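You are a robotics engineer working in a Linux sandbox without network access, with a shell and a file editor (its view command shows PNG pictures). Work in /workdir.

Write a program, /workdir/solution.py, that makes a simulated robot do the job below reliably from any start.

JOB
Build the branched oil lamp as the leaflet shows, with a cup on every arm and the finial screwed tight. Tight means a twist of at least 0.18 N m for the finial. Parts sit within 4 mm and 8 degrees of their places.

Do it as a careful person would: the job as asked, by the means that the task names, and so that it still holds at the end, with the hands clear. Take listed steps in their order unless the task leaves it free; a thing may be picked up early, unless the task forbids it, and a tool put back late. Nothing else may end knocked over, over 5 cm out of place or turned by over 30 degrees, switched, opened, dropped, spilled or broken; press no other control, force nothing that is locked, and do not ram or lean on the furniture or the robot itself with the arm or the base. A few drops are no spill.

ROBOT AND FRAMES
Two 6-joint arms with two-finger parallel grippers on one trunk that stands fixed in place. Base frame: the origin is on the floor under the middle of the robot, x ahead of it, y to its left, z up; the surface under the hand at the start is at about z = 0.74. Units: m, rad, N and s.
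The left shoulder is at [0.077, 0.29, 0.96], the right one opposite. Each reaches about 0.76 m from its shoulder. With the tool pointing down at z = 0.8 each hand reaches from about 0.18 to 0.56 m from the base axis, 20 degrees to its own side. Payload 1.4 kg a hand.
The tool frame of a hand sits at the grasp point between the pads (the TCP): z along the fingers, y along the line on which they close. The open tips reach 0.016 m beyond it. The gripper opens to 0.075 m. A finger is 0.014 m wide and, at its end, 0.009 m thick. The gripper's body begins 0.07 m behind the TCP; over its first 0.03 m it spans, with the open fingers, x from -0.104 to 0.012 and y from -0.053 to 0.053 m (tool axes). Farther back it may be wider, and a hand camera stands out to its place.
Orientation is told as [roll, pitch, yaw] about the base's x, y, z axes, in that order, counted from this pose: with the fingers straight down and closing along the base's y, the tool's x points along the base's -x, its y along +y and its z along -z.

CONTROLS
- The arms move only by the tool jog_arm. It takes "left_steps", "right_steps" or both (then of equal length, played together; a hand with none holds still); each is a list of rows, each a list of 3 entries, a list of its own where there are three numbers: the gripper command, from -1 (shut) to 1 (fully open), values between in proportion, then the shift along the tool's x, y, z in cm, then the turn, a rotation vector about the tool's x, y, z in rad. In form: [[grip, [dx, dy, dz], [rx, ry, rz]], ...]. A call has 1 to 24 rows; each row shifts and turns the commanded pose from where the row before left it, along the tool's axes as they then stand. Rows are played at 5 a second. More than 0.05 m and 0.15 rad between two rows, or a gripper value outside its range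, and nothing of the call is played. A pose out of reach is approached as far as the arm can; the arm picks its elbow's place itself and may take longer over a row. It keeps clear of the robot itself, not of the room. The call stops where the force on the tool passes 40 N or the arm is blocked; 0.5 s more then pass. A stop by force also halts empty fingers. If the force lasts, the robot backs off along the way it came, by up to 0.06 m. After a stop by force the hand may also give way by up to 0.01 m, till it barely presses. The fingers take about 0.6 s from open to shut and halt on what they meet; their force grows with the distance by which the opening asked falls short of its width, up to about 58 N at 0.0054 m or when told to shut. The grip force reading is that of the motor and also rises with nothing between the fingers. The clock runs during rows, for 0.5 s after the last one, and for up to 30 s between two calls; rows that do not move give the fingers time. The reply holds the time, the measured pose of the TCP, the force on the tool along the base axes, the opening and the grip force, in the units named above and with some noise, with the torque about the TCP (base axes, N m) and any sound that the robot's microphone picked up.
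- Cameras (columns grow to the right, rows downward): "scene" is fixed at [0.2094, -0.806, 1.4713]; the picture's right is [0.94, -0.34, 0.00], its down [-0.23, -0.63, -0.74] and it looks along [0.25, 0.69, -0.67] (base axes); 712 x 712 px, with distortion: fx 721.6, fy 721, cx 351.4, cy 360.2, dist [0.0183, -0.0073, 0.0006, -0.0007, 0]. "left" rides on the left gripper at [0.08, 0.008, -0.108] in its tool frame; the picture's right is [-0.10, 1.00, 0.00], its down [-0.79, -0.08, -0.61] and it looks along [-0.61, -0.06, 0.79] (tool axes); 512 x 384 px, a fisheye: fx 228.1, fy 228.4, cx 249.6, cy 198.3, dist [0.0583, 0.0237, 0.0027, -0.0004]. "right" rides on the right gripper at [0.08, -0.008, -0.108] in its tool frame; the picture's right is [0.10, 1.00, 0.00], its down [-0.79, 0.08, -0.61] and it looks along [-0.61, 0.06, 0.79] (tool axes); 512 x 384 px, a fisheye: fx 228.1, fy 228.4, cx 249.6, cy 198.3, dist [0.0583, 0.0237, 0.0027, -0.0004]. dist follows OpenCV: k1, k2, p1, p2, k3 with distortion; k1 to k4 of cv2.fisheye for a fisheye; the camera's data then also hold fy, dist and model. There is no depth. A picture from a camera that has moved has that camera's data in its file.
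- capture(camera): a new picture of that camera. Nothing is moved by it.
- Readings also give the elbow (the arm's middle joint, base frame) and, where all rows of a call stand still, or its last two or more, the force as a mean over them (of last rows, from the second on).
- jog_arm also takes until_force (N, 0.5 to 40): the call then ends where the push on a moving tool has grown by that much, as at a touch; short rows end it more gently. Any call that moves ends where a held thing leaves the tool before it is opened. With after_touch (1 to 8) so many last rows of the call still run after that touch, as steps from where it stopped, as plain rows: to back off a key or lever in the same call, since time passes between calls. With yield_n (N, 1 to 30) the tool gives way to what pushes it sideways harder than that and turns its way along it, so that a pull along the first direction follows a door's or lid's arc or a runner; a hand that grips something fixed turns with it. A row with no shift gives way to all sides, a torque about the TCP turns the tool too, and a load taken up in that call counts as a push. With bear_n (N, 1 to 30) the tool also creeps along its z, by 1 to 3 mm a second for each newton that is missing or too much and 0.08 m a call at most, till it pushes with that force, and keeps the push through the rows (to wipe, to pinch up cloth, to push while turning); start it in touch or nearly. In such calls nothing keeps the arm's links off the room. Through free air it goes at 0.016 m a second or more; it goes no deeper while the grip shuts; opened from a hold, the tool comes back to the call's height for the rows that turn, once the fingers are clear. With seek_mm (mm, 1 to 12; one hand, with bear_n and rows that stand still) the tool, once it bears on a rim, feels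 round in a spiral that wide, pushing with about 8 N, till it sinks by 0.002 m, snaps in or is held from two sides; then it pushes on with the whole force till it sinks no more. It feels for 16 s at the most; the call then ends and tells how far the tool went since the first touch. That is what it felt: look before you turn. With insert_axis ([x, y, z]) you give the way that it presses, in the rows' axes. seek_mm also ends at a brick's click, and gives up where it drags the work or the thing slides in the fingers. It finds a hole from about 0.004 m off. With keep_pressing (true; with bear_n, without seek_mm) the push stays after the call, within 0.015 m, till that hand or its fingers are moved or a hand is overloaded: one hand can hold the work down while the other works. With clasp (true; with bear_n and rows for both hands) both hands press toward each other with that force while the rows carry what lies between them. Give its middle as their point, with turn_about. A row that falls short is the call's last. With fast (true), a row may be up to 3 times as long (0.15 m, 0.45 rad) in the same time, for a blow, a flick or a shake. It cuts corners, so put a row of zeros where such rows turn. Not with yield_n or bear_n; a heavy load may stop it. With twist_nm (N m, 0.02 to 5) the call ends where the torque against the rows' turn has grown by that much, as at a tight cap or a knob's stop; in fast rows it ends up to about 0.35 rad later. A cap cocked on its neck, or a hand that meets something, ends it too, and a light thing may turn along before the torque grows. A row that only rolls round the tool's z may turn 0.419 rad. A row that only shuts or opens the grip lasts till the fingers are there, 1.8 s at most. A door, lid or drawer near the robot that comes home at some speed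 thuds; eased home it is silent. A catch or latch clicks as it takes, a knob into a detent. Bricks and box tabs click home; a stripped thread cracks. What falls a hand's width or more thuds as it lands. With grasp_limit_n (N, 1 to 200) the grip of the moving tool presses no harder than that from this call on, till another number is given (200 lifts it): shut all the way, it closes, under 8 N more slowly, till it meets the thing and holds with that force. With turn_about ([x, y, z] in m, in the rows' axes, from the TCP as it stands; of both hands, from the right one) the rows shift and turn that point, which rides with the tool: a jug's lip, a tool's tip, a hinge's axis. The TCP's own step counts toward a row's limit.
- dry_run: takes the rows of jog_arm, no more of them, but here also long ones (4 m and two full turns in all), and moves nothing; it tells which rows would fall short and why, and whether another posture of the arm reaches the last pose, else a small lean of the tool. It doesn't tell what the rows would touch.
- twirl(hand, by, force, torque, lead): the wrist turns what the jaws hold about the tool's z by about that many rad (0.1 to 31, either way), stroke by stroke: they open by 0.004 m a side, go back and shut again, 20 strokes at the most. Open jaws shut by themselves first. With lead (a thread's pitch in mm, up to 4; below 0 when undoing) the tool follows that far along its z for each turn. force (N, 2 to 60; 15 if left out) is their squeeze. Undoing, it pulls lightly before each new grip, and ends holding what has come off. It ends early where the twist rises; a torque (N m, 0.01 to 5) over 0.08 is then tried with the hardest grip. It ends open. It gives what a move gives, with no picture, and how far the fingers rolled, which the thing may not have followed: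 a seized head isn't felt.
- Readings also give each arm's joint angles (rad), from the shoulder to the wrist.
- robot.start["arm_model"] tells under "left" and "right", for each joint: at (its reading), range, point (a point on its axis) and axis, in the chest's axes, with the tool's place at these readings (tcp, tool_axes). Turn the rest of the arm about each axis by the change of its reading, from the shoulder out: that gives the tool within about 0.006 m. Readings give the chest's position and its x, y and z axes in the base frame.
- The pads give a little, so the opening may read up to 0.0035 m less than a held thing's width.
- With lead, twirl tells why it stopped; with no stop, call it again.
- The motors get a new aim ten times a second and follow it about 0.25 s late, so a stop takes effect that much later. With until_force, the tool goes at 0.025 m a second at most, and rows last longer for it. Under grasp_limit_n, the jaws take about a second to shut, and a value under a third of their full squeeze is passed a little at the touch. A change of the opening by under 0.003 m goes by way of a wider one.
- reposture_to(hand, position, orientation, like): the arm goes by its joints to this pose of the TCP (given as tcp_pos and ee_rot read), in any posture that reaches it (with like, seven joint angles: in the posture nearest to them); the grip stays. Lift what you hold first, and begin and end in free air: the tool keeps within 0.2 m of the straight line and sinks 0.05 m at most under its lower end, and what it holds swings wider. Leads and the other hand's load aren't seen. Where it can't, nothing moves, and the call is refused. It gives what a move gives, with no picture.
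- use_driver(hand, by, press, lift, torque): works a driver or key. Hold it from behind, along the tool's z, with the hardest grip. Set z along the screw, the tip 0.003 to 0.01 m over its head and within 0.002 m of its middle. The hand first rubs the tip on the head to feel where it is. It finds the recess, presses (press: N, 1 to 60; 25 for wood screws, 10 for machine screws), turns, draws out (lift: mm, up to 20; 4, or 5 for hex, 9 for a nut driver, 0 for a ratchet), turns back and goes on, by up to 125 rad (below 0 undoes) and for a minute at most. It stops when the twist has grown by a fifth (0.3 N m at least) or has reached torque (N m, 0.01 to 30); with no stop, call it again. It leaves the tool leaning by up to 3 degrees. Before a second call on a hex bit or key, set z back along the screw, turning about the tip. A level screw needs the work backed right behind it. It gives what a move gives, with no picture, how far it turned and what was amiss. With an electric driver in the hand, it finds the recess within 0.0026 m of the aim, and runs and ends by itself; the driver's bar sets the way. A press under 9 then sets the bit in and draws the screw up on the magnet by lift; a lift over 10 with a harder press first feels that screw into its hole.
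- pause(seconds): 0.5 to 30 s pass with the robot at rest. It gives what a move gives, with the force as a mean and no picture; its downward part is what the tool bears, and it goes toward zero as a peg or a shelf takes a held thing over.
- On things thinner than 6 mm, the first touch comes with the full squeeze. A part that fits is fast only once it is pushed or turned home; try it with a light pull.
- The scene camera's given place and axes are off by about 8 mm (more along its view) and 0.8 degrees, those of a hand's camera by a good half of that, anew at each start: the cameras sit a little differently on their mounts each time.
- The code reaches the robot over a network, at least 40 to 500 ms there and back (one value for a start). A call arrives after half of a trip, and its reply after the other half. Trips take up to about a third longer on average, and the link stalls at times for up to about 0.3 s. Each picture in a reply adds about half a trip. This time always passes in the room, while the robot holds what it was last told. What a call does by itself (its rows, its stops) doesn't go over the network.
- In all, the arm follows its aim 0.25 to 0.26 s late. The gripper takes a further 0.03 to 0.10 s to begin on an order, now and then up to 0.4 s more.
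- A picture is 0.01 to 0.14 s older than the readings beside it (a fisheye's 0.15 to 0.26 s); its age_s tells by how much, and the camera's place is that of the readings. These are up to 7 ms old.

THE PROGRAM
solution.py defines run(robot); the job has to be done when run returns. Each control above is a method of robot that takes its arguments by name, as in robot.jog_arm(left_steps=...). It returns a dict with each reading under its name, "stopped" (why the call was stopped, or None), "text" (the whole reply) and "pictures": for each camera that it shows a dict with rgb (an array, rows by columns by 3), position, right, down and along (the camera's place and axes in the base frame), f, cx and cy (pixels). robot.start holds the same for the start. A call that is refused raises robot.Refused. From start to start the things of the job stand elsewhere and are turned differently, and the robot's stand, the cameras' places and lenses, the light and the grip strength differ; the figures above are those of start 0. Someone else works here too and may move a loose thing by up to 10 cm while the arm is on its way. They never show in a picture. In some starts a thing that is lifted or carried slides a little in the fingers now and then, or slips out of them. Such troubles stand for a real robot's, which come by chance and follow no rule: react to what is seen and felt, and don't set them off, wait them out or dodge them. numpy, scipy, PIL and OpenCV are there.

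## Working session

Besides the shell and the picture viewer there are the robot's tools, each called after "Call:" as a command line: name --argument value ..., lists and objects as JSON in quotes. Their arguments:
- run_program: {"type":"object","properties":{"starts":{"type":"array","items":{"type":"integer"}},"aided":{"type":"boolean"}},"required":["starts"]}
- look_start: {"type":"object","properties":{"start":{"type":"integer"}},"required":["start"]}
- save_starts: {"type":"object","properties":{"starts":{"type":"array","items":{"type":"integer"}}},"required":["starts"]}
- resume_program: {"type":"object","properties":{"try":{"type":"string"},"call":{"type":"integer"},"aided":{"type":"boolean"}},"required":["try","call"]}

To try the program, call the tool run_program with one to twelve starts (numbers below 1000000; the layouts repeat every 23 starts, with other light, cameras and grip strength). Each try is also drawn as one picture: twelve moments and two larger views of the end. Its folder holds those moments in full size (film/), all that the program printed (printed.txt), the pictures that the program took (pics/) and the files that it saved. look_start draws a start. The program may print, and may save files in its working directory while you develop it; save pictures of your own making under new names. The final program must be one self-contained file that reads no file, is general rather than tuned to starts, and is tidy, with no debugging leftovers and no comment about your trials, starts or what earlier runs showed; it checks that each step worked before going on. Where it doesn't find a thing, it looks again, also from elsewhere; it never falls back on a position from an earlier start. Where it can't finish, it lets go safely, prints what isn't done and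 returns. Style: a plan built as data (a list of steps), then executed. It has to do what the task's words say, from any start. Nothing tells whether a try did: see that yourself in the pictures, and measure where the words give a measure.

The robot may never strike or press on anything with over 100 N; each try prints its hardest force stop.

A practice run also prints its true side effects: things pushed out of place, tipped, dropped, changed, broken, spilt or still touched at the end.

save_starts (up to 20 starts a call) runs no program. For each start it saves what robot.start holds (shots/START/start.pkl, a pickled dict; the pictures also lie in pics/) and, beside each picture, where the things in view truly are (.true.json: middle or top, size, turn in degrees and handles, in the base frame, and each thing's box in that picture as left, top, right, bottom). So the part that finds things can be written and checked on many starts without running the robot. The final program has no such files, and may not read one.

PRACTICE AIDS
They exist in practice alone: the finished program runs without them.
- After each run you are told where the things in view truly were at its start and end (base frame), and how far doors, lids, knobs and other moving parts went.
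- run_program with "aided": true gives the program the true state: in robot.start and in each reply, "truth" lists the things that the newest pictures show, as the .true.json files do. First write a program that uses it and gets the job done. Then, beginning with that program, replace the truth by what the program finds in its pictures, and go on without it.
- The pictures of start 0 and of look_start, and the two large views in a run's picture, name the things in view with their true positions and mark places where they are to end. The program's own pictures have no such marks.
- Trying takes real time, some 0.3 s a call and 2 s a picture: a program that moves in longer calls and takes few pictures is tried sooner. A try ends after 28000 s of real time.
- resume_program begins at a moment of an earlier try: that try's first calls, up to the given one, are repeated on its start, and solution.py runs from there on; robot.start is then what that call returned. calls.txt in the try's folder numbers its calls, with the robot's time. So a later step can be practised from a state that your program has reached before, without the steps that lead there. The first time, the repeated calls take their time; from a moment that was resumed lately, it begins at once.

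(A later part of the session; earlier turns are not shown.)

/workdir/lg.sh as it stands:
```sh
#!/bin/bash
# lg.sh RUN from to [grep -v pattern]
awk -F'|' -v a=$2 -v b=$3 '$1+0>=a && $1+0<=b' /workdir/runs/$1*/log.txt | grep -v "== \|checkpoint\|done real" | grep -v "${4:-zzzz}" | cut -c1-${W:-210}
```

Call:
run_program --starts '[146,147,148,149,150,151,152,153]'

```text
start 146: the program ran to its end; ended at 3185 s after 1309 calls; force stops 0; side effects: none; picture: runs/033_start146/film.png
truly, at the start (base frame, m): lamp foot middle [0.342, -0.154, 0.849], turned -94.0 degrees; drip dish middle [0.528, -0.263, 0.751], turned 159.0 degrees; short baluster middle [0.465, -0.137, 0.755], turned -165.0 degrees; cross hub middle [0.384, -0.334, 0.749], turned 129.0 degrees; long lamp arm middle [0.297, 0.283, 0.766], turned 62.0 degrees; oil cup middle [0.34, -0.021, 0.754], turned -57.0 degrees; long lamp arm middle [0.567, 0.052, 0.747], turned 118.0 degrees; oil cup middle [0.315, 0.053, 0.754], turned -21.0 degrees; long lamp arm middle [0.576, 0.385, 0.747], turned -134.0 degrees; oil cup middle [0.415, -0.006, 0.754], turned -103.0 degrees; long lamp arm middle [0.555, 0.168, 0.748], turned 0.0 degrees; oil cup middle [0.416, 0.064, 0.754], turned -75.0 degrees; tall baluster middle [0.291, -0.438, 0.77], turned -2.0 degrees; straight hub middle [0.379, -0.457, 0.749], turned 171.0 degrees; short lamp arm middle [0.551, -0.058, 0.747], turned -162.0 degrees; oil cup middle [0.313, 0.172, 0.754], turned 169.0 degrees
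truly, at the end (base frame, m): lamp foot middle [0.374, -0.113, 0.849], turned -129.0 degrees; drip dish middle [0.374, -0.113, 0.775], turned -175.0 degrees; short baluster middle [0.374, -0.113, 0.801], turned -101.0 degrees; cross hub middle [0.375, -0.113, 0.825], turned -39.0 degrees; long lamp arm middle [0.333, -0.164, 0.841], turned -129.0 degrees; oil cup middle [0.443, -0.029, 0.87], turned -61.0 degrees; long lamp arm middle [0.416, -0.062, 0.841], turned 51.0 degrees; oil cup middle [0.291, -0.045, 0.87], turned 68.0 degrees; long lamp arm middle [0.324, -0.071, 0.841], turned 141.0 degrees; oil cup middle [0.42, -0.059, 0.949], turned -67.0 degrees; long lamp arm middle [0.426, -0.154, 0.841], turned -39.0 degrees; tall baluster middle [0.375, -0.113, 0.864], turned 91.0 degrees; straight hub middle [0.374, -0.113, 0.903], turned -131.0 degrees; short lamp arm middle [0.405, -0.077, 0.92], turned 49.0 degrees; oil cup middle [0.329, -0.166, 0.949], turned 113.0 degrees; short lamp arm middle [0.343, -0.148, 0.92], turned -131.0 degrees
371 mount long arm 2 of 4: the right hand was held up
757 mount short arm 1 of 2: the fingers did not close on the short arm as they should
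1309 undone [] 0

start 147: the program ran to its end; ended at 3015 s after 1077 calls; force stops 0; side effects: none; picture: runs/033_start147/film.png
truly, at the start (base frame, m): lamp foot middle [0.338, -0.194, 0.849], turned -125.0 degrees; drip dish middle [0.7, -0.514, 0.751], turned 23.0 degrees; short baluster middle [0.449, -0.401, 0.755], turned 127.0 degrees; cross hub middle [0.388, -0.686, 0.749], turned -7.0 degrees; long lamp arm middle [0.648, 0.082, 0.749], turned -14.0 degrees; oil cup middle [0.443, -0.003, 0.754], turned 171.0 degrees; long lamp arm middle [0.632, -0.193, 0.747], turned -73.0 degrees; oil cup middle [0.303, -0.018, 0.754], turned 174.0 degrees; long lamp arm middle [0.276, 0.074, 0.748], turned 82.0 degrees; oil cup middle [0.48, -0.259, 0.754], turned 177.0 degrees; long lamp arm middle [0.645, 0.034, 0.747], turned -65.0 degrees; oil cup middle [0.541, -0.087, 0.754], turned -104.0 degrees; tall baluster middle [0.594, -0.382, 0.77], turned 100.0 degrees; straight hub middle [0.349, -0.368, 0.749], turned 0.0 degrees; short lamp arm middle [0.293, 0.192, 0.747], turned 101.0 degrees; oil cup middle [0.553, -0.195, 0.754], turned 112.0 degrees
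truly, at the end (base frame, m): lamp foot middle [0.358, -0.11, 0.849], turned -138.0 degrees; drip dish middle [0.358, -0.11, 0.775], turned 100.0 degrees; short baluster middle [0.358, -0.109, 0.801], turned -180.0 degrees; cross hub middle [0.358, -0.11, 0.825], turned 131.0 degrees; long lamp arm middle [0.407, -0.067, 0.841], turned 41.0 degrees; oil cup middle [0.278, -0.181, 0.87], turned -13.0 degrees; long lamp arm middle [0.401, -0.159, 0.841], turned -49.0 degrees; oil cup middle [0.403, 0.341, 0.754], turned -124.0 degrees; long lamp arm middle [0.314, -0.061, 0.841], turned 131.0 degrees; oil cup middle [0.429, -0.19, 0.87], turned -139.0 degrees; long lamp arm middle [0.308, -0.154, 0.841], turned -139.0 degrees; oil cup middle [0.287, -0.029, 0.87], turned -74.0 degrees; tall baluster middle [0.358, -0.11, 0.864], turned 161.0 degrees; straight hub middle [0.358, -0.11, 0.903], turned 36.0 degrees; short lamp arm middle [0.396, -0.083, 0.92], turned 36.0 degrees; oil cup middle [0.553, -0.195, 0.754], turned 112.0 degrees
411 mount long arm 3 of 4: the long arm is not where it was
750 mount tall baluster 1 of 1: the tall baluster slipped out of the fingers
929 mount short arm 1 of 2: the short arm does not sit on the straight hub
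1075 mount short arm 2 of 2: no short arm can be taken
1075 mount short arm 2 of 2: no short arm can be taken
1075 mount short arm 2 of 2: no short arm can be taken
1075 mount short arm 2 of 2: no short arm can be taken
1075 mount short arm 2 of 2: no short arm can be taken
1075 mount short arm 2 of 2: no short arm can be taken
1075 mount short arm 2 of 2: no short arm can be taken
1075 mount short arm 2 of 2: no short arm can be taken
1075 mount short arm 2 of 2: no short arm can be taken
1075 mount short arm 2 of 2: no short arm can be taken
1075 mount short arm 2 of 2: no short arm can be taken
1075 mount short arm 2 of 2: no short arm can be taken
1077 undone ['mount short arm 2 of 2'] 7

start 148: the program ran to its end; ended at 3287 s after 1305 calls; force stops 0; side effects: none; picture: runs/033_start148/film.png
truly, at the start (base frame, m): lamp foot middle [0.375, -0.133, 0.849], turned -84.0 degrees; drip dish middle [0.681, -0.097, 0.751], turned -56.0 degrees; short baluster middle [0.427, -0.009, 0.755], turned -47.0 degrees; cross hub middle [0.227, -0.07, 0.749], turned -131.0 degrees; long lamp arm middle [0.361, 0.248, 0.747], turned -114.0 degrees; oil cup middle [0.336, 0.103, 0.754], turned -155.0 degrees; long lamp arm middle [0.565, 0.249, 0.747], turned -48.0 degrees; oil cup middle [0.23, 0.112, 0.754], turned 5.0 degrees; long lamp arm middle [0.581, 0.408, 0.748], turned -177.0 degrees; oil cup middle [0.566, 0.126, 0.754], turned 112.0 degrees; long lamp arm middle [0.4, 0.431, 0.769], turned 83.0 degrees; oil cup middle [0.493, 0.193, 0.754], turned 154.0 degrees; tall baluster middle [0.433, -0.352, 0.77], turned -135.0 degrees; straight hub middle [0.332, -0.315, 0.749], turned -139.0 degrees; short lamp arm middle [0.441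, 0.084, 0.747], turned -163.0 degrees; oil cup middle [0.291, 0.016, 0.754], turned 109.0 degrees
truly, at the end (base frame, m): lamp foot middle [0.354, -0.116, 0.849], turned -50.0 degrees; drip dish middle [0.354, -0.115, 0.775], turned -20.0 degrees; cross hub middle [0.355, -0.116, 0.825], turned 38.0 degrees; long lamp arm middle [0.314, -0.064, 0.841], turned 128.0 degrees; oil cup middle [0.422, -0.201, 0.87], turned 168.0 degrees; long lamp arm middle [0.395, -0.168, 0.841], turned -52.0 degrees; oil cup middle [0.44, -0.049, 0.87], turned 162.0 degrees; long lamp arm middle [0.407, -0.075, 0.841], turned 38.0 degrees; oil cup middle [0.299, -0.16, 0.949], turned 32.0 degrees; long lamp arm middle [0.303, -0.156, 0.841], turned -142.0 degrees; oil cup middle [0.409, -0.072, 0.949], turned 93.0 degrees; tall baluster middle [0.355, -0.116, 0.864], turned -128.0 degrees; straight hub middle [0.354, -0.115, 0.903], turned -141.0 degrees; short lamp arm middle [0.391, -0.086, 0.92], turned 39.0 degrees; oil cup middle [0.271, -0.182, 0.87], turned 81.0 degrees; short lamp arm middle [0.318, -0.145, 0.92], turned -141.0 degrees
393 mount long arm 3 of 4: the fingers did not close on the long arm as they should
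955 mount cup 5 of 6: the cup is not where it was
1305 undone [] 0

start 149: the program ran to its end; ended at 2657 s after 1151 calls; force stops 0; side effects: none; picture: runs/033_start149/film.png
truly, at the start (base frame, m): lamp foot middle [0.399, -0.139, 0.849], turned -50.0 degrees; drip dish middle [0.672, -0.244, 0.751], turned -149.0 degrees; short baluster middle [0.48, -0.486, 0.755], turned 129.0 degrees; cross hub middle [0.469, -0.325, 0.749], turned 131.0 degrees; long lamp arm middle [0.422, 0.43, 0.753], turned 65.0 degrees; oil cup middle [0.555, -0.026, 0.754], turned 48.0 degrees; long lamp arm middle [0.547, 0.222, 0.747], turned -170.0 degrees; oil cup middle [0.662, 0.189, 0.754], turned -28.0 degrees; long lamp arm middle [0.468, 0.183, 0.753], turned -93.0 degrees; oil cup middle [0.354, 0.068, 0.754], turned -52.0 degrees; long lamp arm middle [0.667, 0.078, 0.748], turned -43.0 degrees; oil cup middle [0.555, 0.047, 0.754], turned -40.0 degrees; tall baluster middle [0.396, -0.424, 0.77], turned -165.0 degrees; straight hub middle [0.55, -0.49, 0.749], turned -71.0 degrees; short lamp arm middle [0.571, 0.131, 0.747], turned 98.0 degrees; oil cup middle [0.586, -0.111, 0.754], turned 80.0 degrees
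truly, at the end (base frame, m): lamp foot middle [0.365, -0.102, 0.849], turned -49.0 degrees; drip dish middle [0.364, -0.101, 0.775], turned -91.0 degrees; short baluster middle [0.365, -0.102, 0.801], turned 176.0 degrees; cross hub middle [0.365, -0.101, 0.825], turned -139.0 degrees; long lamp arm middle [0.315, -0.145, 0.841], turned -139.0 degrees; oil cup middle [0.436, -0.182, 0.87], turned 19.0 degrees; long lamp arm middle [0.408, -0.151, 0.841], turned -49.0 degrees; oil cup middle [0.31, -0.147, 0.949], turned -84.0 degrees; long lamp arm middle [0.321, -0.052, 0.841], turned 131.0 degrees; oil cup middle [0.294, -0.021, 0.87], turned -102.0 degrees; long lamp arm middle [0.414, -0.058, 0.841], turned 41.0 degrees; oil cup middle [0.419, -0.056, 0.949], turned -64.0 degrees; tall baluster middle [0.364, -0.102, 0.864], turned -32.0 degrees; straight hub middle [0.365, -0.101, 0.903], turned 40.0 degrees; short lamp arm middle [0.401, -0.071, 0.92], turned 40.0 degrees; oil cup middle [0.446, -0.031, 0.87], turned 126.0 degrees
1151 undone [] 0

start 150: the program ran to its end; ended at 3007 s after 1224 calls; force stops 0; side effects: none; picture: runs/033_start150/film.png
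truly, at the start (base frame, m): lamp foot middle [0.367, -0.113, 0.849], turned -25.0 degrees; drip dish middle [0.635, -0.428, 0.751], turned 90.0 degrees; short baluster middle [0.431, -0.258, 0.755], turned 125.0 degrees; cross hub middle [0.257, -0.387, 0.749], turned 166.0 degrees; long lamp arm middle [0.313, 0.275, 0.769], turned 92.0 degrees; oil cup middle [0.355, 0.069, 0.754], turned 142.0 degrees; long lamp arm middle [0.56, 0.255, 0.747], turned 110.0 degrees; oil cup middle [0.422, 0.028, 0.754], turned -90.0 degrees; long lamp arm middle [0.393, 0.278, 0.769], turned 92.0 degrees; oil cup middle [0.371, 0.153, 0.754], turned 139.0 degrees; long lamp arm middle [0.601, 0.212, 0.747], turned -88.0 degrees; oil cup middle [0.59, -0.099, 0.754], turned 155.0 degrees; tall baluster middle [0.283, -0.295, 0.77], turned 75.0 degrees; straight hub middle [0.304, -0.581, 0.749], turned -65.0 degrees; short lamp arm middle [0.429, 0.425, 0.747], turned 43.0 degrees; oil cup middle [0.238, 0.023, 0.754], turned 175.0 degrees
truly, at the end (base frame, m): lamp foot middle [0.354, -0.117, 0.849], turned -49.0 degrees; drip dish middle [0.354, -0.116, 0.775], turned 176.0 degrees; cross hub middle [0.353, -0.117, 0.825], turned -50.0 degrees; long lamp arm middle [0.311, -0.067, 0.841], turned 130.0 degrees; oil cup middle [0.423, -0.2, 0.87], turned 123.0 degrees; long lamp arm middle [0.303, -0.16, 0.841], turned -140.0 degrees; oil cup middle [0.272, -0.187, 0.87], turned 139.0 degrees; long lamp arm middle [0.396, -0.168, 0.841], turned -50.0 degrees; oil cup middle [0.436, -0.048, 0.87], turned 102.0 degrees; long lamp arm middle [0.404, -0.075, 0.841], turned 40.0 degrees; oil cup middle [0.409, -0.073, 0.949], turned -166.0 degrees; tall baluster middle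 [0.354, -0.117, 0.864], turned 59.0 degrees; straight hub middle [0.354, -0.117, 0.903], turned 38.0 degrees; short lamp arm middle [0.317, -0.147, 0.92], turned -142.0 degrees; oil cup middle [0.284, -0.035, 0.87], turned 122.0 degrees; short lamp arm middle [0.391, -0.088, 0.92], turned 38.0 degrees
245 mount long arm 1 of 4: the long arm does not sit in the fingers as it should
658 mount cup 4 of 6: the cup is not where it was
1224 undone [] 0

start 151: the program ran to its end; ended at 2999 s after 1221 calls; force stops 0; side effects: none; picture: runs/033_start151/film.png
truly, at the start (base frame, m): lamp foot middle [0.486, 0.016, 0.849], turned -89.0 degrees; drip dish middle [0.442, -0.294, 0.751], turned -12.0 degrees; short baluster middle [0.642, -0.03, 0.755], turned 91.0 degrees; cross hub middle [0.53, -0.477, 0.749], turned 44.0 degrees; long lamp arm middle [0.393, 0.387, 0.769], turned 87.0 degrees; oil cup middle [0.434, 0.174, 0.754], turned -126.0 degrees; long lamp arm middle [0.327, 0.141, 0.747], turned -94.0 degrees; oil cup middle [0.649, 0.235, 0.754], turned -58.0 degrees; long lamp arm middle [0.473, 0.382, 0.769], turned 87.0 degrees; oil cup middle [0.538, -0.164, 0.754], turned -141.0 degrees; long lamp arm middle [0.657, 0.089, 0.747], turned -134.0 degrees; oil cup middle [0.343, 0.267, 0.754], turned -29.0 degrees; tall baluster middle [0.347, -0.164, 0.77], turned -69.0 degrees; straight hub middle [0.459, -0.105, 0.749], turned 138.0 degrees; short lamp arm middle [0.298, 0.388, 0.741], turned 5.0 degrees; oil cup middle [0.681, 0.314, 0.754], turned -108.0 degrees
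truly, at the end (base frame, m): lamp foot middle [0.361, -0.111, 0.849], turned -45.0 degrees; drip dish middle [0.36, -0.111, 0.775], turned 74.0 degrees; short baluster middle [0.362, -0.111, 0.801], turned 100.0 degrees; cross hub middle [0.361, -0.111, 0.825], turned -46.0 degrees; long lamp arm middle [0.408, -0.065, 0.841], turned 44.0 degrees; oil cup middle [0.438, -0.036, 0.87], turned -145.0 degrees; long lamp arm middle [0.315, -0.064, 0.841], turned 134.0 degrees; oil cup middle [0.412, -0.063, 0.949], turned -120.0 degrees; long lamp arm middle [0.314, -0.157, 0.841], turned -136.0 degrees; oil cup middle [0.286, -0.034, 0.87], turned -111.0 degrees; long lamp arm middle [0.407, -0.158, 0.841], turned -46.0 degrees; oil cup middle [0.436, -0.188, 0.87], turned -97.0 degrees; tall baluster middle [0.361, -0.111, 0.864], turned -55.0 degrees; straight hub middle [0.361, -0.111, 0.903], turned -137.0 degrees; short lamp arm middle [0.326, -0.143, 0.92], turned -137.0 degrees; oil cup middle [0.309, -0.159, 0.949], turned 164.0 degrees
79 place the foot: the straight hub is not where it was
1221 undone [] 0

start 152: the program ran to its end; ended at 2884 s after 1204 calls; force stops 0; side effects: none; picture: runs/033_start152/film.png
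truly, at the start (base frame, m): lamp foot middle [0.49, -0.09, 0.849], turned -90.0 degrees; drip dish middle [0.626, -0.342, 0.751], turned 28.0 degrees; short baluster middle [0.599, -0.471, 0.755], turned -102.0 degrees; cross hub middle [0.429, -0.432, 0.749], turned 163.0 degrees; long lamp arm middle [0.321, 0.335, 0.743], turned 3.0 degrees; oil cup middle [0.365, -0.078, 0.754], turned 133.0 degrees; long lamp arm middle [0.458, 0.013, 0.747], turned -141.0 degrees; oil cup middle [0.335, 0.239, 0.754], turned -136.0 degrees; long lamp arm middle [0.624, -0.086, 0.748], turned -52.0 degrees; oil cup middle [0.646, -0.21, 0.754], turned 158.0 degrees; long lamp arm middle [0.647, 0.154, 0.747], turned 91.0 degrees; oil cup middle [0.631, 0.039, 0.754], turned -111.0 degrees; tall baluster middle [0.34, -0.247, 0.77], turned -68.0 degrees; straight hub middle [0.349, -0.149, 0.749], turned 33.0 degrees; short lamp arm middle [0.42, 0.179, 0.747], turned 38.0 degrees; oil cup middle [0.342, 0.053, 0.754], turned 55.0 degrees
truly, at the end (base frame, m): lamp foot middle [0.36, -0.106, 0.849], turned -126.0 degrees; drip dish middle [0.361, -0.106, 0.775], turned 57.0 degrees; short baluster middle [0.361, -0.106, 0.801], turned -23.0 degrees; cross hub middle [0.361, -0.106, 0.825], turned -125.0 degrees; long lamp arm middle [0.399, -0.053, 0.841], turned 55.0 degrees; oil cup middle [0.299, -0.194, 0.87], turned 88.0 degrees; long lamp arm middle [0.307, -0.068, 0.841], turned 145.0 degrees; oil cup middle [0.321, -0.164, 0.949], turned 175.0 degrees; long lamp arm middle [0.323, -0.16, 0.841], turned -125.0 degrees; oil cup middle [0.449, -0.168, 0.87], turned -179.0 degrees; long lamp arm middle [0.414, -0.144, 0.841], turned -35.0 degrees; oil cup middle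 [0.401, -0.048, 0.949], turned -146.0 degrees; tall baluster middle [0.361, -0.106, 0.864], turned -125.0 degrees; straight hub middle [0.36, -0.106, 0.903], turned 55.0 degrees; short lamp arm middle [0.334, -0.145, 0.92], turned -125.0 degrees; oil cup middle [0.273, -0.044, 0.87], turned 74.0 degrees
1204 undone [] 0

start 153: the program ran to its end; ended at 2927 s after 1188 calls; force stops 0; side effects: none; picture: runs/033_start153/film.png
truly, at the start (base frame, m): lamp foot middle [0.578, 0.023, 0.849], turned 86.0 degrees; drip dish middle [0.669, -0.243, 0.751], turned 74.0 degrees; short baluster middle [0.429, -0.407, 0.755], turned 38.0 degrees; cross hub middle [0.329, -0.163, 0.749], turned 45.0 degrees; long lamp arm middle [0.323, 0.494, 0.748], turned -147.0 degrees; oil cup middle [0.344, -0.078, 0.754], turned -121.0 degrees; long lamp arm middle [0.319, 0.057, 0.747], turned -76.0 degrees; oil cup middle [0.619, 0.277, 0.754], turned -93.0 degrees; long lamp arm middle [0.315, 0.212, 0.747], turned -20.0 degrees; oil cup middle [0.414, 0.183, 0.754], turned -84.0 degrees; long lamp arm middle [0.501, 0.187, 0.747], turned -76.0 degrees; oil cup middle [0.312, 0.239, 0.754], turned 174.0 degrees; tall baluster middle [0.56, -0.174, 0.77], turned 57.0 degrees; straight hub middle [0.477, -0.265, 0.749], turned 48.0 degrees; short lamp arm middle [0.379, 0.488, 0.747], turned 26.0 degrees; oil cup middle [0.433, 0.029, 0.754], turned 92.0 degrees
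truly, at the end (base frame, m): lamp foot middle [0.37, -0.107, 0.849], turned 53.0 degrees; drip dish middle [0.37, -0.107, 0.775], turned 78.0 degrees; short baluster middle [0.371, -0.107, 0.801], turned 144.0 degrees; cross hub middle [0.37, -0.107, 0.825], turned 51.0 degrees; long lamp arm middle [0.328, -0.158, 0.841], turned -129.0 degrees; oil cup middle [0.302, -0.191, 0.87], turned -160.0 degrees; long lamp arm middle [0.421, -0.148, 0.841], turned -39.0 degrees; oil cup middle [0.326, -0.163, 0.949], turned -155.0 degrees; long lamp arm middle [0.318, -0.066, 0.841], turned 141.0 degrees; oil cup middle [0.438, -0.023, 0.87], turned -131.0 degrees; long lamp arm middle [0.411, -0.056, 0.841], turned 51.0 degrees; oil cup middle [0.454, -0.175, 0.87], turned 119.0 degrees; tall baluster middle [0.37, -0.107, 0.864], turned 22.0 degrees; straight hub middle [0.37, -0.107, 0.903], turned 52.0 degrees; short lamp arm middle [0.34, -0.144, 0.92], turned -128.0 degrees; oil cup middle [0.285, -0.04, 0.87], turned 54.0 degrees
81 place the foot: the cross hub is not where it was
1188 undone [] 0
```

```bash
cd /workdir; grep -an "PRINT" runs/033_start147/log.txt | head; W=200 ./lg.sh 033_start147 860 1080 "glide" | cut -c1-200 | head -230
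```

```text
362:411|1136 PRINT mount long arm 3 of 4: the long arm is not where it was
666:750|2036 PRINT mount tall baluster 1 of 1: the tall baluster slipped out of the fingers
843:929|2518 PRINT mount short arm 1 of 2: the short arm does not sit on the straight hub
1116:1075|2973 PRINT mount short arm 2 of 2: no short arm can be taken
1146:1075|2973 PRINT mount short arm 2 of 2: no short arm can be taken
1176:1075|2973 PRINT mount short arm 2 of 2: no short arm can be taken
1206:1075|2973 PRINT mount short arm 2 of 2: no short arm can be taken
1236:1075|2973 PRINT mount short arm 2 of 2: no short arm can be taken
1266:1075|2973 PRINT mount short arm 2 of 2: no short arm can be taken
1296:1075|2973 PRINT mount short arm 2 of 2: no short arm can be taken
861|2339   fit short arm [ 0.   0.  -0.1 -0.2  0.4 -0. ] l=0.77 s=0.63/187 loc [1]
861|2339   plan_direct left short arm[290. 193. 748.] cpu 0.0 0
861|2339   plan_direct right short arm[290. 193. 748.] cpu 0.0 0
861|2339   plan_pass left short arm[290. 193. 748.] cpu 0.5 False
861|2339   plan_pass right short arm[290. 193. 748.] cpu 0.4 False
861|2339   plan_direct left short arm[497. 291. 747.] cpu 0.0 0
861|2339   plan_direct right short arm[497. 291. 747.] cpu 0.0 0
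861|2339   plan_pass left short arm[497. 291. 747.] cpu 2.0 True
861|2339  > pick left short arm[497. 291. 747.] grasp pinch [  0.   0. -13.] z [ 0.   -0.98 -0.17] d 13.3
864|2350   fit short arm [ 0.1  0.  -0.1 -0.3  0.8  0.1] l=0.83 s=0.75/190 loc [1]
865|2355    settle [-1.8  0.1  0.7]
866|2355   fit short arm [ 0.1  0.1 -0.2  0.3 -0.2  0. ] l=0.83 s=0.74/188 loc [1]
868|2364    settle [-1.7  1.   0.6] [0.2 0.1 1.2]
870|2369   width 6.2 of 7.0
872|2370   fit short arm [ 0.3  0.1 -0.3 -0.1  0.1 -0.2] l=0.82 s=0.71/154 loc [1]
872|2370   plan_direct left short arm[503. 292. 785.] cpu 0.0 0
872|2370   plan_pass left short arm[503. 292. 785.] cpu 1.1 True
872|2370  > hand_over left grasp pinch [ 0.  0. 12.] z [ 0.07  0.   -1.  ] d 9.6
874|2377   fit short arm [ 0.2 -0.  -0.2 -0.3 -0.6 -0.2] l=0.85 s=0.80/155 loc [1]
878|2389   fit short arm [0.1 0.  0.1 0.2 0.1 0.2] l=0.85 s=0.79/120,0.79/155 loc [1, 1]
879|2395    settle [-0.8  1.  -0.5]
880|2395   fit short arm [-0.  -0.   0.2 -0.   0.2 -0. ] l=0.85 s=0.76/118,0.77/154 loc [1, 1]
884|2412    settle [ 1.6 -0.  -1.3] [-0.5  2.7  3.3] [ 0.4 -0.4  1.2] [ 0.2 -2.2 -6. ]
885|2414   width 11.3 of 11.2
889|2417   fit short arm [-0.   0.4 -0.   0.3 -0.5 -0.1] l=0.71 s=0.35/18,0.81/110 loc [1, 1]
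890|2422   plan_direct right short arm[497. 268. 817.] cpu 2.0 0
890|2422   plan_pass right short arm[497. 268. 817.] cpu 0.1 False
890|2422   plan_direct right short arm[497. 268. 817.] cpu 0.1 50
890|2422  > seat right short arm pivot -0.00 drop 0.000 tilt 4
893|2433   fit short arm [ 0.1 -0.2 -0.1  0.1 -0.  -0.2] l=0.35 s=0.75/8 loc [1]
896|2440   fit short arm [ 0.5 -1.5 -3.2 -1.8  1.6 -0.4] l=0.58 s=0.62/13,0.63/16 | straight hub [ 1.7 -0.6  0.3 -0.  -0.2 -0.4] l=0.54 s=0.89/104,0.81/138 loc [0, 1]
896|2440   off [-4.5   0.65 28.07 -1.64 -2.64  0.22]
898|2449    settle [-0.2  1.3  0.9] [-0.6  0.3 -0.3]
902|2454   fit short arm [ 0.6  1.1  0.  -2.2  2.4 -0.1] l=0.36 s=0.57/7,0.44/110,0.15/80 | straight hub [-0.8  0.1 -0.3 -0.1 -0.2  0. ] l=0.41 s=0.82/83,0.85/128,0.38/54 loc [0, 0, 1]
902|2454   fit short arm [-0.3  0.   0.3 -0.5  0.4  0.3] l=0.59 s=0.64/23,0.59/112,0.38/57 loc [0, 0, 1]
902|2454   fit short arm [ 0.2 -0.1  0.2 -0.6  0.1  0.1] l=0.57 s=0.62/22,0.60/111,0.41/55 | straight hub [-0.  -0.3 -0.3 -0.1 -0.2  0.1] l=0.42 s=0.81/84,0.83/134,0.49/46 loc [0, 0, 1]
902|2454   off [ 1.49  0.56  5.22 -2.36  4.37  5.26]
905|2468    settle [-0.6  1.   0. ] [1.2 0.  0.6] [-0.6  0.7 -0.3]
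906|2470   tap [0. 0.] [-0.42 -0.45  1.44]
907|2472   tap [-0.52  0.47] [-1.36  1.03  1.59]
908|2474   tap [ 0.09 -0.99] [-1.08 -0.92  1.43]
909|2477   tap [0.74 0.96] [-0.11  1.33  1.12]
910|2479   tap [-1.38 -0.24] [-2.04 -0.65  1.12]
911|2481   tap [ 1.32 -0.84] [-0.19 -1.82  1.15]
912|2483   tap [-0.45  1.66] [-0.73  1.33  1.  ]
913|2485   tap [-0.85 -1.64] [-0.29 -0.93  1.14]
914|2487   tap [1.86 0.68] [ 0.96  1.54 -5.89]
915|2492   pushed 2.2123570497635248
917|2492   fit short arm [-0.6  1.3 -0.2  0.4  0.1  0.2] l=0.22 s=0.51/22,0.48/79 | straight hub [ 0.2 -0.2  0.   0.1 -0.1 -8.4] l=0.40 s=0.89/93,0.15/23 loc [0, 0]
917|2492   plugged [ 1.25  5.39  2.    0.38 -1.05  8.55]
917|2492   end [ 1.25  5.39  2.    0.38 -1.05  8.55]
919|2496    SOUND ['heard: thud, thud']
922|2498   fit short arm [ 0.1  0.6  0.1 -0.1  0.2  0.4] l=0.05 s=0.34/29,0.20/143 loc [0, 0]
929|2518   fit straight hub [-1.1  1.  -0.   0.4  0.2 -0.6] l=0.86 s=0.94/100,0.97/56,0.68/34 loc [1, 0, 1]
929|2518   fit short arm [-0.   0.1  0.1 -0.1 -0.2  0.3] l=0.03 s=0.29/177,0.23/140,0.20/161 loc [1, 0, 1]
929|2518 PRINT mount short arm 1 of 2: the short arm does not sit on the straight hub
940|2547  search 5 found [('short arm', [405.0, -25.0, 752.0], 0.73)] missing {}
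940|2547  search 5 found [] missing {}
940|2547   plan_direct right short arm[405. -25. 752.] cpu 0.0 0
940|2547   plan_direct left short arm[405. -25. 752.] cpu 0.0 0
940|2547   plan_pass right short arm[405. -25. 752.] cpu 0.5 False
940|2547   plan_pass left short arm[405. -25. 752.] cpu 0.6 False
940|2547   plan_direct left short arm[290. 193. 748.] cpu 0.0 0
940|2547   plan_direct right short arm[290. 193. 748.] cpu 0.0 0
940|2547   plan_pass left short arm[290. 193. 748.] cpu 0.4 False
940|2547   plan_pass right short arm[290. 193. 748.] cpu 0.4 False
940|2547   plan_stagings left short arm[405. -25. 752.] cpu 1.3 0
940|2547   plan_stagings right short arm[405. -25. 752.] cpu 1.2 0
940|2547   plan_stagings left short arm[405. -25. 752.] cpu 1.4 0
940|2547   plan_stagings right short arm[405. -25. 752.] cpu 1.2 0
940|2547   plan_stagings left short arm[290. 193. 748.] cpu 1.0 0
940|2547   plan_stagings right short arm[290. 193. 748.] cpu 0.5 0
940|2547   plan_stagings left short arm[405. -25. 752.] cpu 1.5 0
940|2547   plan_stagings right short arm[405. -25. 752.] cpu 1.4 0
940|2547   plan_stagings left short arm[290. 193. 748.] cpu 1.2 0
940|2547   plan_stagings right short arm[290. 193. 748.] cpu 0.7 22
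940|2547   plan_direct left short arm[316. 291. 747.] cpu 0.0 0
940|2547   plan_direct right short arm[316. 291. 747.] cpu 0.0 0
940|2547   plan_pass left short arm[316. 291. 747.] cpu 3.8 False
940|2547   plan_pass right short arm[316. 291. 747.] cpu 0.1 False
940|2547   plan_stagings left short arm[290. 193. 748.] cpu 1.1 0
940|2547   plan_stagings right short arm[290. 193. 748.] cpu 0.6 25
940|2547   plan_direct left short arm[410. 257. 747.] cpu 0.0 0
940|2547   plan_direct right short arm[410. 257. 747.] cpu 0.0 0
940|2547   plan_pass left short arm[410. 257. 747.] cpu 3.4 False
940|2547   plan_pass right short arm[410. 257. 747.] cpu 0.1 False
940|2547   plan_stagings left short arm[290. 193. 748.] cpu 1.0 0
940|2547   plan_stagings right short arm[290. 193. 748.] cpu 0.6 28
940|2547   plan_direct left short arm[354. 274. 747.] cpu 0.0 0
940|2547   plan_direct right short arm[354. 274. 747.] cpu 0.0 0
940|2547   plan_pass left short arm[354. 274. 747.] cpu 3.6 False
940|2547   plan_pass right short arm[354. 274. 747.] cpu 0.3 False
940|2547   plan_stagings left short arm[290. 193. 748.] cpu 1.1 0
940|2547   plan_stagings right short arm[290. 193. 748.] cpu 0.7 30
940|2547   plan_direct left short arm[498. 292. 747.] cpu 0.0 0
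940|2547   plan_direct right short arm[498. 292. 747.] cpu 0.0 0
940|2547   plan_pass left short arm[498. 292. 747.] cpu 4.0 False
940|2547   plan_pass right short arm[498. 292. 747.] cpu 0.1 False
940|2547   plan_stagings left short arm[290. 193. 748.] cpu 1.2 0
940|2547   plan_stagings right short arm[290. 193. 748.] cpu 0.8 51
940|2547   plan_direct left short arm[463. 263. 747.] cpu 0.0 0
940|2547   plan_direct right short arm[463. 263. 747.] cpu 0.0 0
940|2547   plan_pass left short arm[463. 263. 747.] cpu 3.6 False
940|2547   plan_pass right short arm[463. 263. 747.] cpu 0.1 False
940|2547   plan_stagings left short arm[290. 193. 748.] cpu 1.0 0
940|2547   plan_stagings right short arm[290. 193. 748.] cpu 0.6 51
940|2547   plan_direct right short arm[ 323. -323.  747.] cpu 0.0 0
940|2547   plan_direct left short arm[ 323. -323.  747.] cpu 0.0 0
940|2547   plan_pass right short arm[ 323. -323.  747.] cpu 0.3 False
940|2547   plan_pass left short arm[ 323. -323.  747.] cpu 0.1 False
940|2547   plan_stagings left short arm[290. 193. 748.] cpu 1.1 0
940|2547   plan_stagings right short arm[290. 193. 748.] cpu 0.9 17
940|2547   plan_direct left short arm[515.  15. 747.] cpu 0.0 0
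940|2547   plan_direct right short arm[515.  15. 747.] cpu 0.0 0
940|2547   plan_pass left short arm[515.  15. 747.] cpu 2.7 False
940|2547   plan_pass right short arm[515.  15. 747.] cpu 0.9 False
940|2547   plan_stagings left short arm[290. 193. 748.] cpu 1.4 0
940|2547   plan_stagings right short arm[290. 193. 748.] cpu 0.9 39
940|2547   plan_direct right short arm[543. -46. 747.] cpu 0.0 0
940|2547   plan_direct left short arm[543. -46. 747.] cpu 0.0 0
940|2547   plan_pass right short arm[543. -46. 747.] cpu 0.3 False
940|2547   plan_pass left short arm[543. -46. 747.] cpu 0.1 False
940|2547  > pick right short arm[290. 193. 748.] grasp pinch [28.  2.  8.] z [ 0.45 -0.87 -0.19] d 13.3
944|2588   fit short arm [-0.   0.1 -0.1  0.  -1.  -0.1] l=0.80 s=0.75/171 loc [1]
948|2606    settle [1.8 2.1 3. ] [-0.9 -1.6 -4.6] [0.7 1.2 1.8] [-0.8 -0.3 -1.9]
949|2606   fit short arm [-0.   0.1 -0.  -0.1 -0.1  0.1] l=0.75 s=0.64/119 loc [1]
953|2623    settle [-0.9  0.6  1.4] [-0.4 -0.1  1.3] [0.1 1.2 3. ] [ 0.5 -0.1 -0.2]
955|2627   width 5.9 of 6.9
957|2628   fit short arm [-0.9  0.6 -0.9 -0.2  0.3  0.2] l=0.88 s=0.90/97 loc [1]
957|2628   plan_stagings right short arm[288. 194. 786.] cpu 0.2 34
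957|2628   plan_direct left short arm[472.  34. 747.] cpu 0.0 0
957|2628   plan_direct right short arm[472.  34. 747.] cpu 0.0 0
957|2628   plan_pass left short arm[472.  34. 747.] cpu 0.6 False
957|2628   plan_pass right short arm[472.  34. 747.] cpu 0.5 False
957|2628   plan_stagings right short arm[288. 194. 786.] cpu 0.1 14
957|2628   plan_direct left short arm[317. 252. 747.] cpu 0.0 0
957|2628   plan_direct right short arm[317. 252. 747.] cpu 0.0 0
957|2628   plan_pass left short arm[317. 252. 747.] cpu 3.3 False
957|2628   plan_pass right short arm[317. 252. 747.] cpu 0.1 False
957|2628   plan_stagings right short arm[288. 194. 786.] cpu 0.1 18
957|2628   plan_direct left short arm[310. 347. 747.] cpu 0.0 0
957|2628   plan_direct right short arm[310. 347. 747.] cpu 0.0 0
957|2628   plan_pass left short arm[310. 347. 747.] cpu 3.4 False
957|2628   plan_pass right short arm[310. 347. 747.] cpu 0.1 False
957|2628   plan_stagings right short arm[288. 194. 786.] cpu 0.2 21
957|2628   plan_direct left short arm[278. 275. 747.] cpu 0.0 0
957|2628   plan_direct right short arm[278. 275. 747.] cpu 0.0 0
957|2628   plan_pass left short arm[278. 275. 747.] cpu 3.3 False
957|2628   plan_pass right short arm[278. 275. 747.] cpu 0.2 False
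957|2628   plan_stagings right short arm[288. 194. 786.] cpu 0.2 19
957|2628   plan_direct right short arm[579. -29. 747.] cpu 0.0 0
957|2628   plan_direct left short arm[579. -29. 747.] cpu 0.0 0
957|2628   plan_pass right short arm[579. -29. 747.] cpu 0.3 False
957|2628   plan_pass left short arm[579. -29. 747.] cpu 0.1 False
957|2628   plan_stagings right short arm[288. 194. 786.] cpu 0.2 21
957|2628   plan_direct right short arm[601. -91. 747.] cpu 0.0 0
957|2628   plan_direct left short arm[601. -91. 747.] cpu 0.0 0
957|2628   plan_pass right short arm[601. -91. 747.] cpu 0.3 False
957|2628   plan_pass left short arm[601. -91. 747.] cpu 0.1 False
957|2628   plan_stagings right short arm[288. 194. 786.] cpu 0.2 31
957|2628   plan_direct left short arm[565.  13. 747.] cpu 0.0 0
957|2628   plan_direct right short arm[565.  13. 747.] cpu 0.0 0
957|2628   plan_pass left short arm[565.  13. 747.] cpu 1.3 False
957|2628   plan_pass right short arm[565.  13. 747.] cpu 0.3 False
957|2628   plan_stagings right short arm[288. 194. 786.] cpu 0.2 22
957|2628   plan_direct right short arm[ 420. -316.  747.] cpu 0.0 0
957|2628   plan_direct left short arm[ 420. -316.  747.] cpu 0.0 0
957|2628   plan_pass right short arm[ 420. -316.  747.] cpu 0.2 False
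957|2628   plan_pass left short arm[ 420. -316.  747.] cpu 0.1 False
957|2628  > put_down right
960|2655   fit short arm [-0.1  0.1  0.   0.   0.1  0.1] l=0.86 s=0.86/95 loc [1]
964|2672    settle [0.5 1.3 2.1] [0.9 2.2 3.1] [-2.4 -2.1 -4.6] [ 0.2 -0.7 -1.7]
969|2678   fit short arm [ 0.1 -0.  -0.  -0.2  0.4 -0.1] l=0.78 s=0.71/203 loc [1]
969|2678   plan_direct right short arm[405. -25. 752.] cpu 0.0 0
969|2678   plan_direct left short arm[405. -25. 752.] cpu 0.0 0
969|2678   plan_pass right short arm[405. -25. 752.] cpu 0.5 False
969|2678   plan_pass left short arm[405. -25. 752.] cpu 0.6 False
969|2678   plan_direct left short arm[471.  32. 747.] cpu 0.0 0
969|2678   plan_direct right short arm[471.  32. 747.] cpu 0.0 0
969|2678   plan_pass left short arm[471.  32. 747.] cpu 0.6 False
969|2678   plan_pass right short arm[471.  32. 747.] cpu 0.5 False
969|2678   plan_stagings left short arm[405. -25. 752.] cpu 1.4 0
969|2678   plan_stagings right short arm[405. -25. 752.] cpu 1.2 0
969|2678   plan_stagings left short arm[405. -25. 752.] cpu 1.3 0
969|2678   plan_stagings right short arm[405. -25. 752.] cpu 1.2 0
969|2678   plan_stagings left short arm[471.  32. 747.] cpu 1.4 50
969|2678   plan_stagings right short arm[471.  32. 747.] cpu 0.7 0
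969|2678   plan_direct left short arm[478. 283. 747.] cpu 0.0 0
969|2678   plan_direct right short arm[478. 283. 747.] cpu 0.0 0
969|2678   plan_pass left short arm[478. 283. 747.] cpu 1.9 True
969|2678  > pick left short arm[471.  32. 747.] grasp pinch [13.  2. 16.] z [ 0.57 -0.81  0.15] d 13.4
975|2709   fit short arm [-0.1 -0.1 -0.  -0.3  0.1  0.1] l=0.63 s=0.60/118 loc [1]
976|2714    settle [ 0.5 -0.4  1.2]
977|2714   fit short arm [ 0.  -0.2  0.   0.1 -0.2 -0.1] l=0.65 s=0.64/60 loc [0]
979|2724    settle [-0.9  1.4 -1.8] [ 0.9 -0.1  0.1]
981|2728   width 9.1 of 6.9
983|2730   fit short arm [-0.3 -0.2  0.3 -0.6  0.4 -0.2] l=0.04 s=0.42/46 loc [1]
983|2730   plan_stagings left short arm[473.  34. 791.] cpu 0.1 50
983|2730   plan_direct left short arm[491. 291. 768.] cpu 0.2 0
983|2730   plan_direct right short arm[491. 291. 768.] cpu 0.2 0
983|2730   plan_pass left short arm[491. 291. 768.] cpu 1.9 True
983|2730  > put_down left
986|2743   fit short arm [-0.1  0.6  0.1  0.8  0.3 -0.9] l=0.04 s=0.02/18 loc [1]
1001|2769  search 5 found [('short arm', [482.0, 257.0, 747.0], 0.79)] missing {}
1001|2769   plan_direct right short arm[405. -25. 752.] cpu 0.0 0
1001|2769   plan_direct left short arm[405. -25. 752.] cpu 0.0 0
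1001|2769   plan_pass right short arm[405. -25. 752.] cpu 0.5 False
1001|2769   plan_pass left short arm[405. -25. 752.] cpu 0.6 False
1001|2769   plan_direct left short arm[482. 257. 747.] cpu 0.0 0
1001|2769   plan_direct right short arm[482. 257. 747.] cpu 0.0 0
1001|2769   plan_pass left short arm[482. 257. 747.] cpu 3.0 False
1001|2769   plan_pass right short arm[482. 257. 747.] cpu 0.1 False
1001|2769   plan_stagings left short arm[405. -25. 752.] cpu 1.3 0
1001|2769   plan_stagings right short arm[405. -25. 752.] cpu 1.2 0
1001|2769   plan_stagings left short arm[405. -25. 752.] cpu 1.3 0
1001|2769   plan_stagings right short arm[405. -25. 752.] cpu 1.2 0
1001|2769   plan_stagings left short arm[482. 257. 747.] cpu 0.7 49
1001|2769   plan_stagings right short arm[482. 257. 747.] cpu 0.1 0
1001|2769   plan_direct left short arm[339. 274. 747.] cpu 0.0 0
1001|2769   plan_direct right short arm[339. 274. 747.] cpu 0.0 0
1001|2769   plan_pass left short arm[339. 274. 747.] cpu 1.8 True
1001|2769  > pick left short arm[482. 257. 747.] grasp pinch [49.  0. 27.] z [-0.02 -1.    0.08] d 10.3
1005|2791   fit short arm [-0.   0.1 -0.  -0.9  0.3 -0.4] l=0.83 s=0.76/198 loc [1]
1006|2796    settle [-0.1 -0.   1.7]
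1007|2796   fit short arm [ 0.1  0.1 -0.1 -0.6 -0.1 -0.3] l=0.82 s=0.73/198 loc [1]
1009|2805    settle [-1.5 -0.4 -1.8] [0.8 0.2 0.3]
1011|2809   width 17.5 of 18.8
1013|2810   fit short arm [ 0.1 -0.  -0.2  0.  -0.3  0.1] l=0.81 s=0.72/159 loc [1]
1013|2810   plan_stagings left short arm[484. 259. 788.] cpu 0.1 50
1013|2810   plan_direct left short arm[337. 275. 747.] cpu 0.0 0
```

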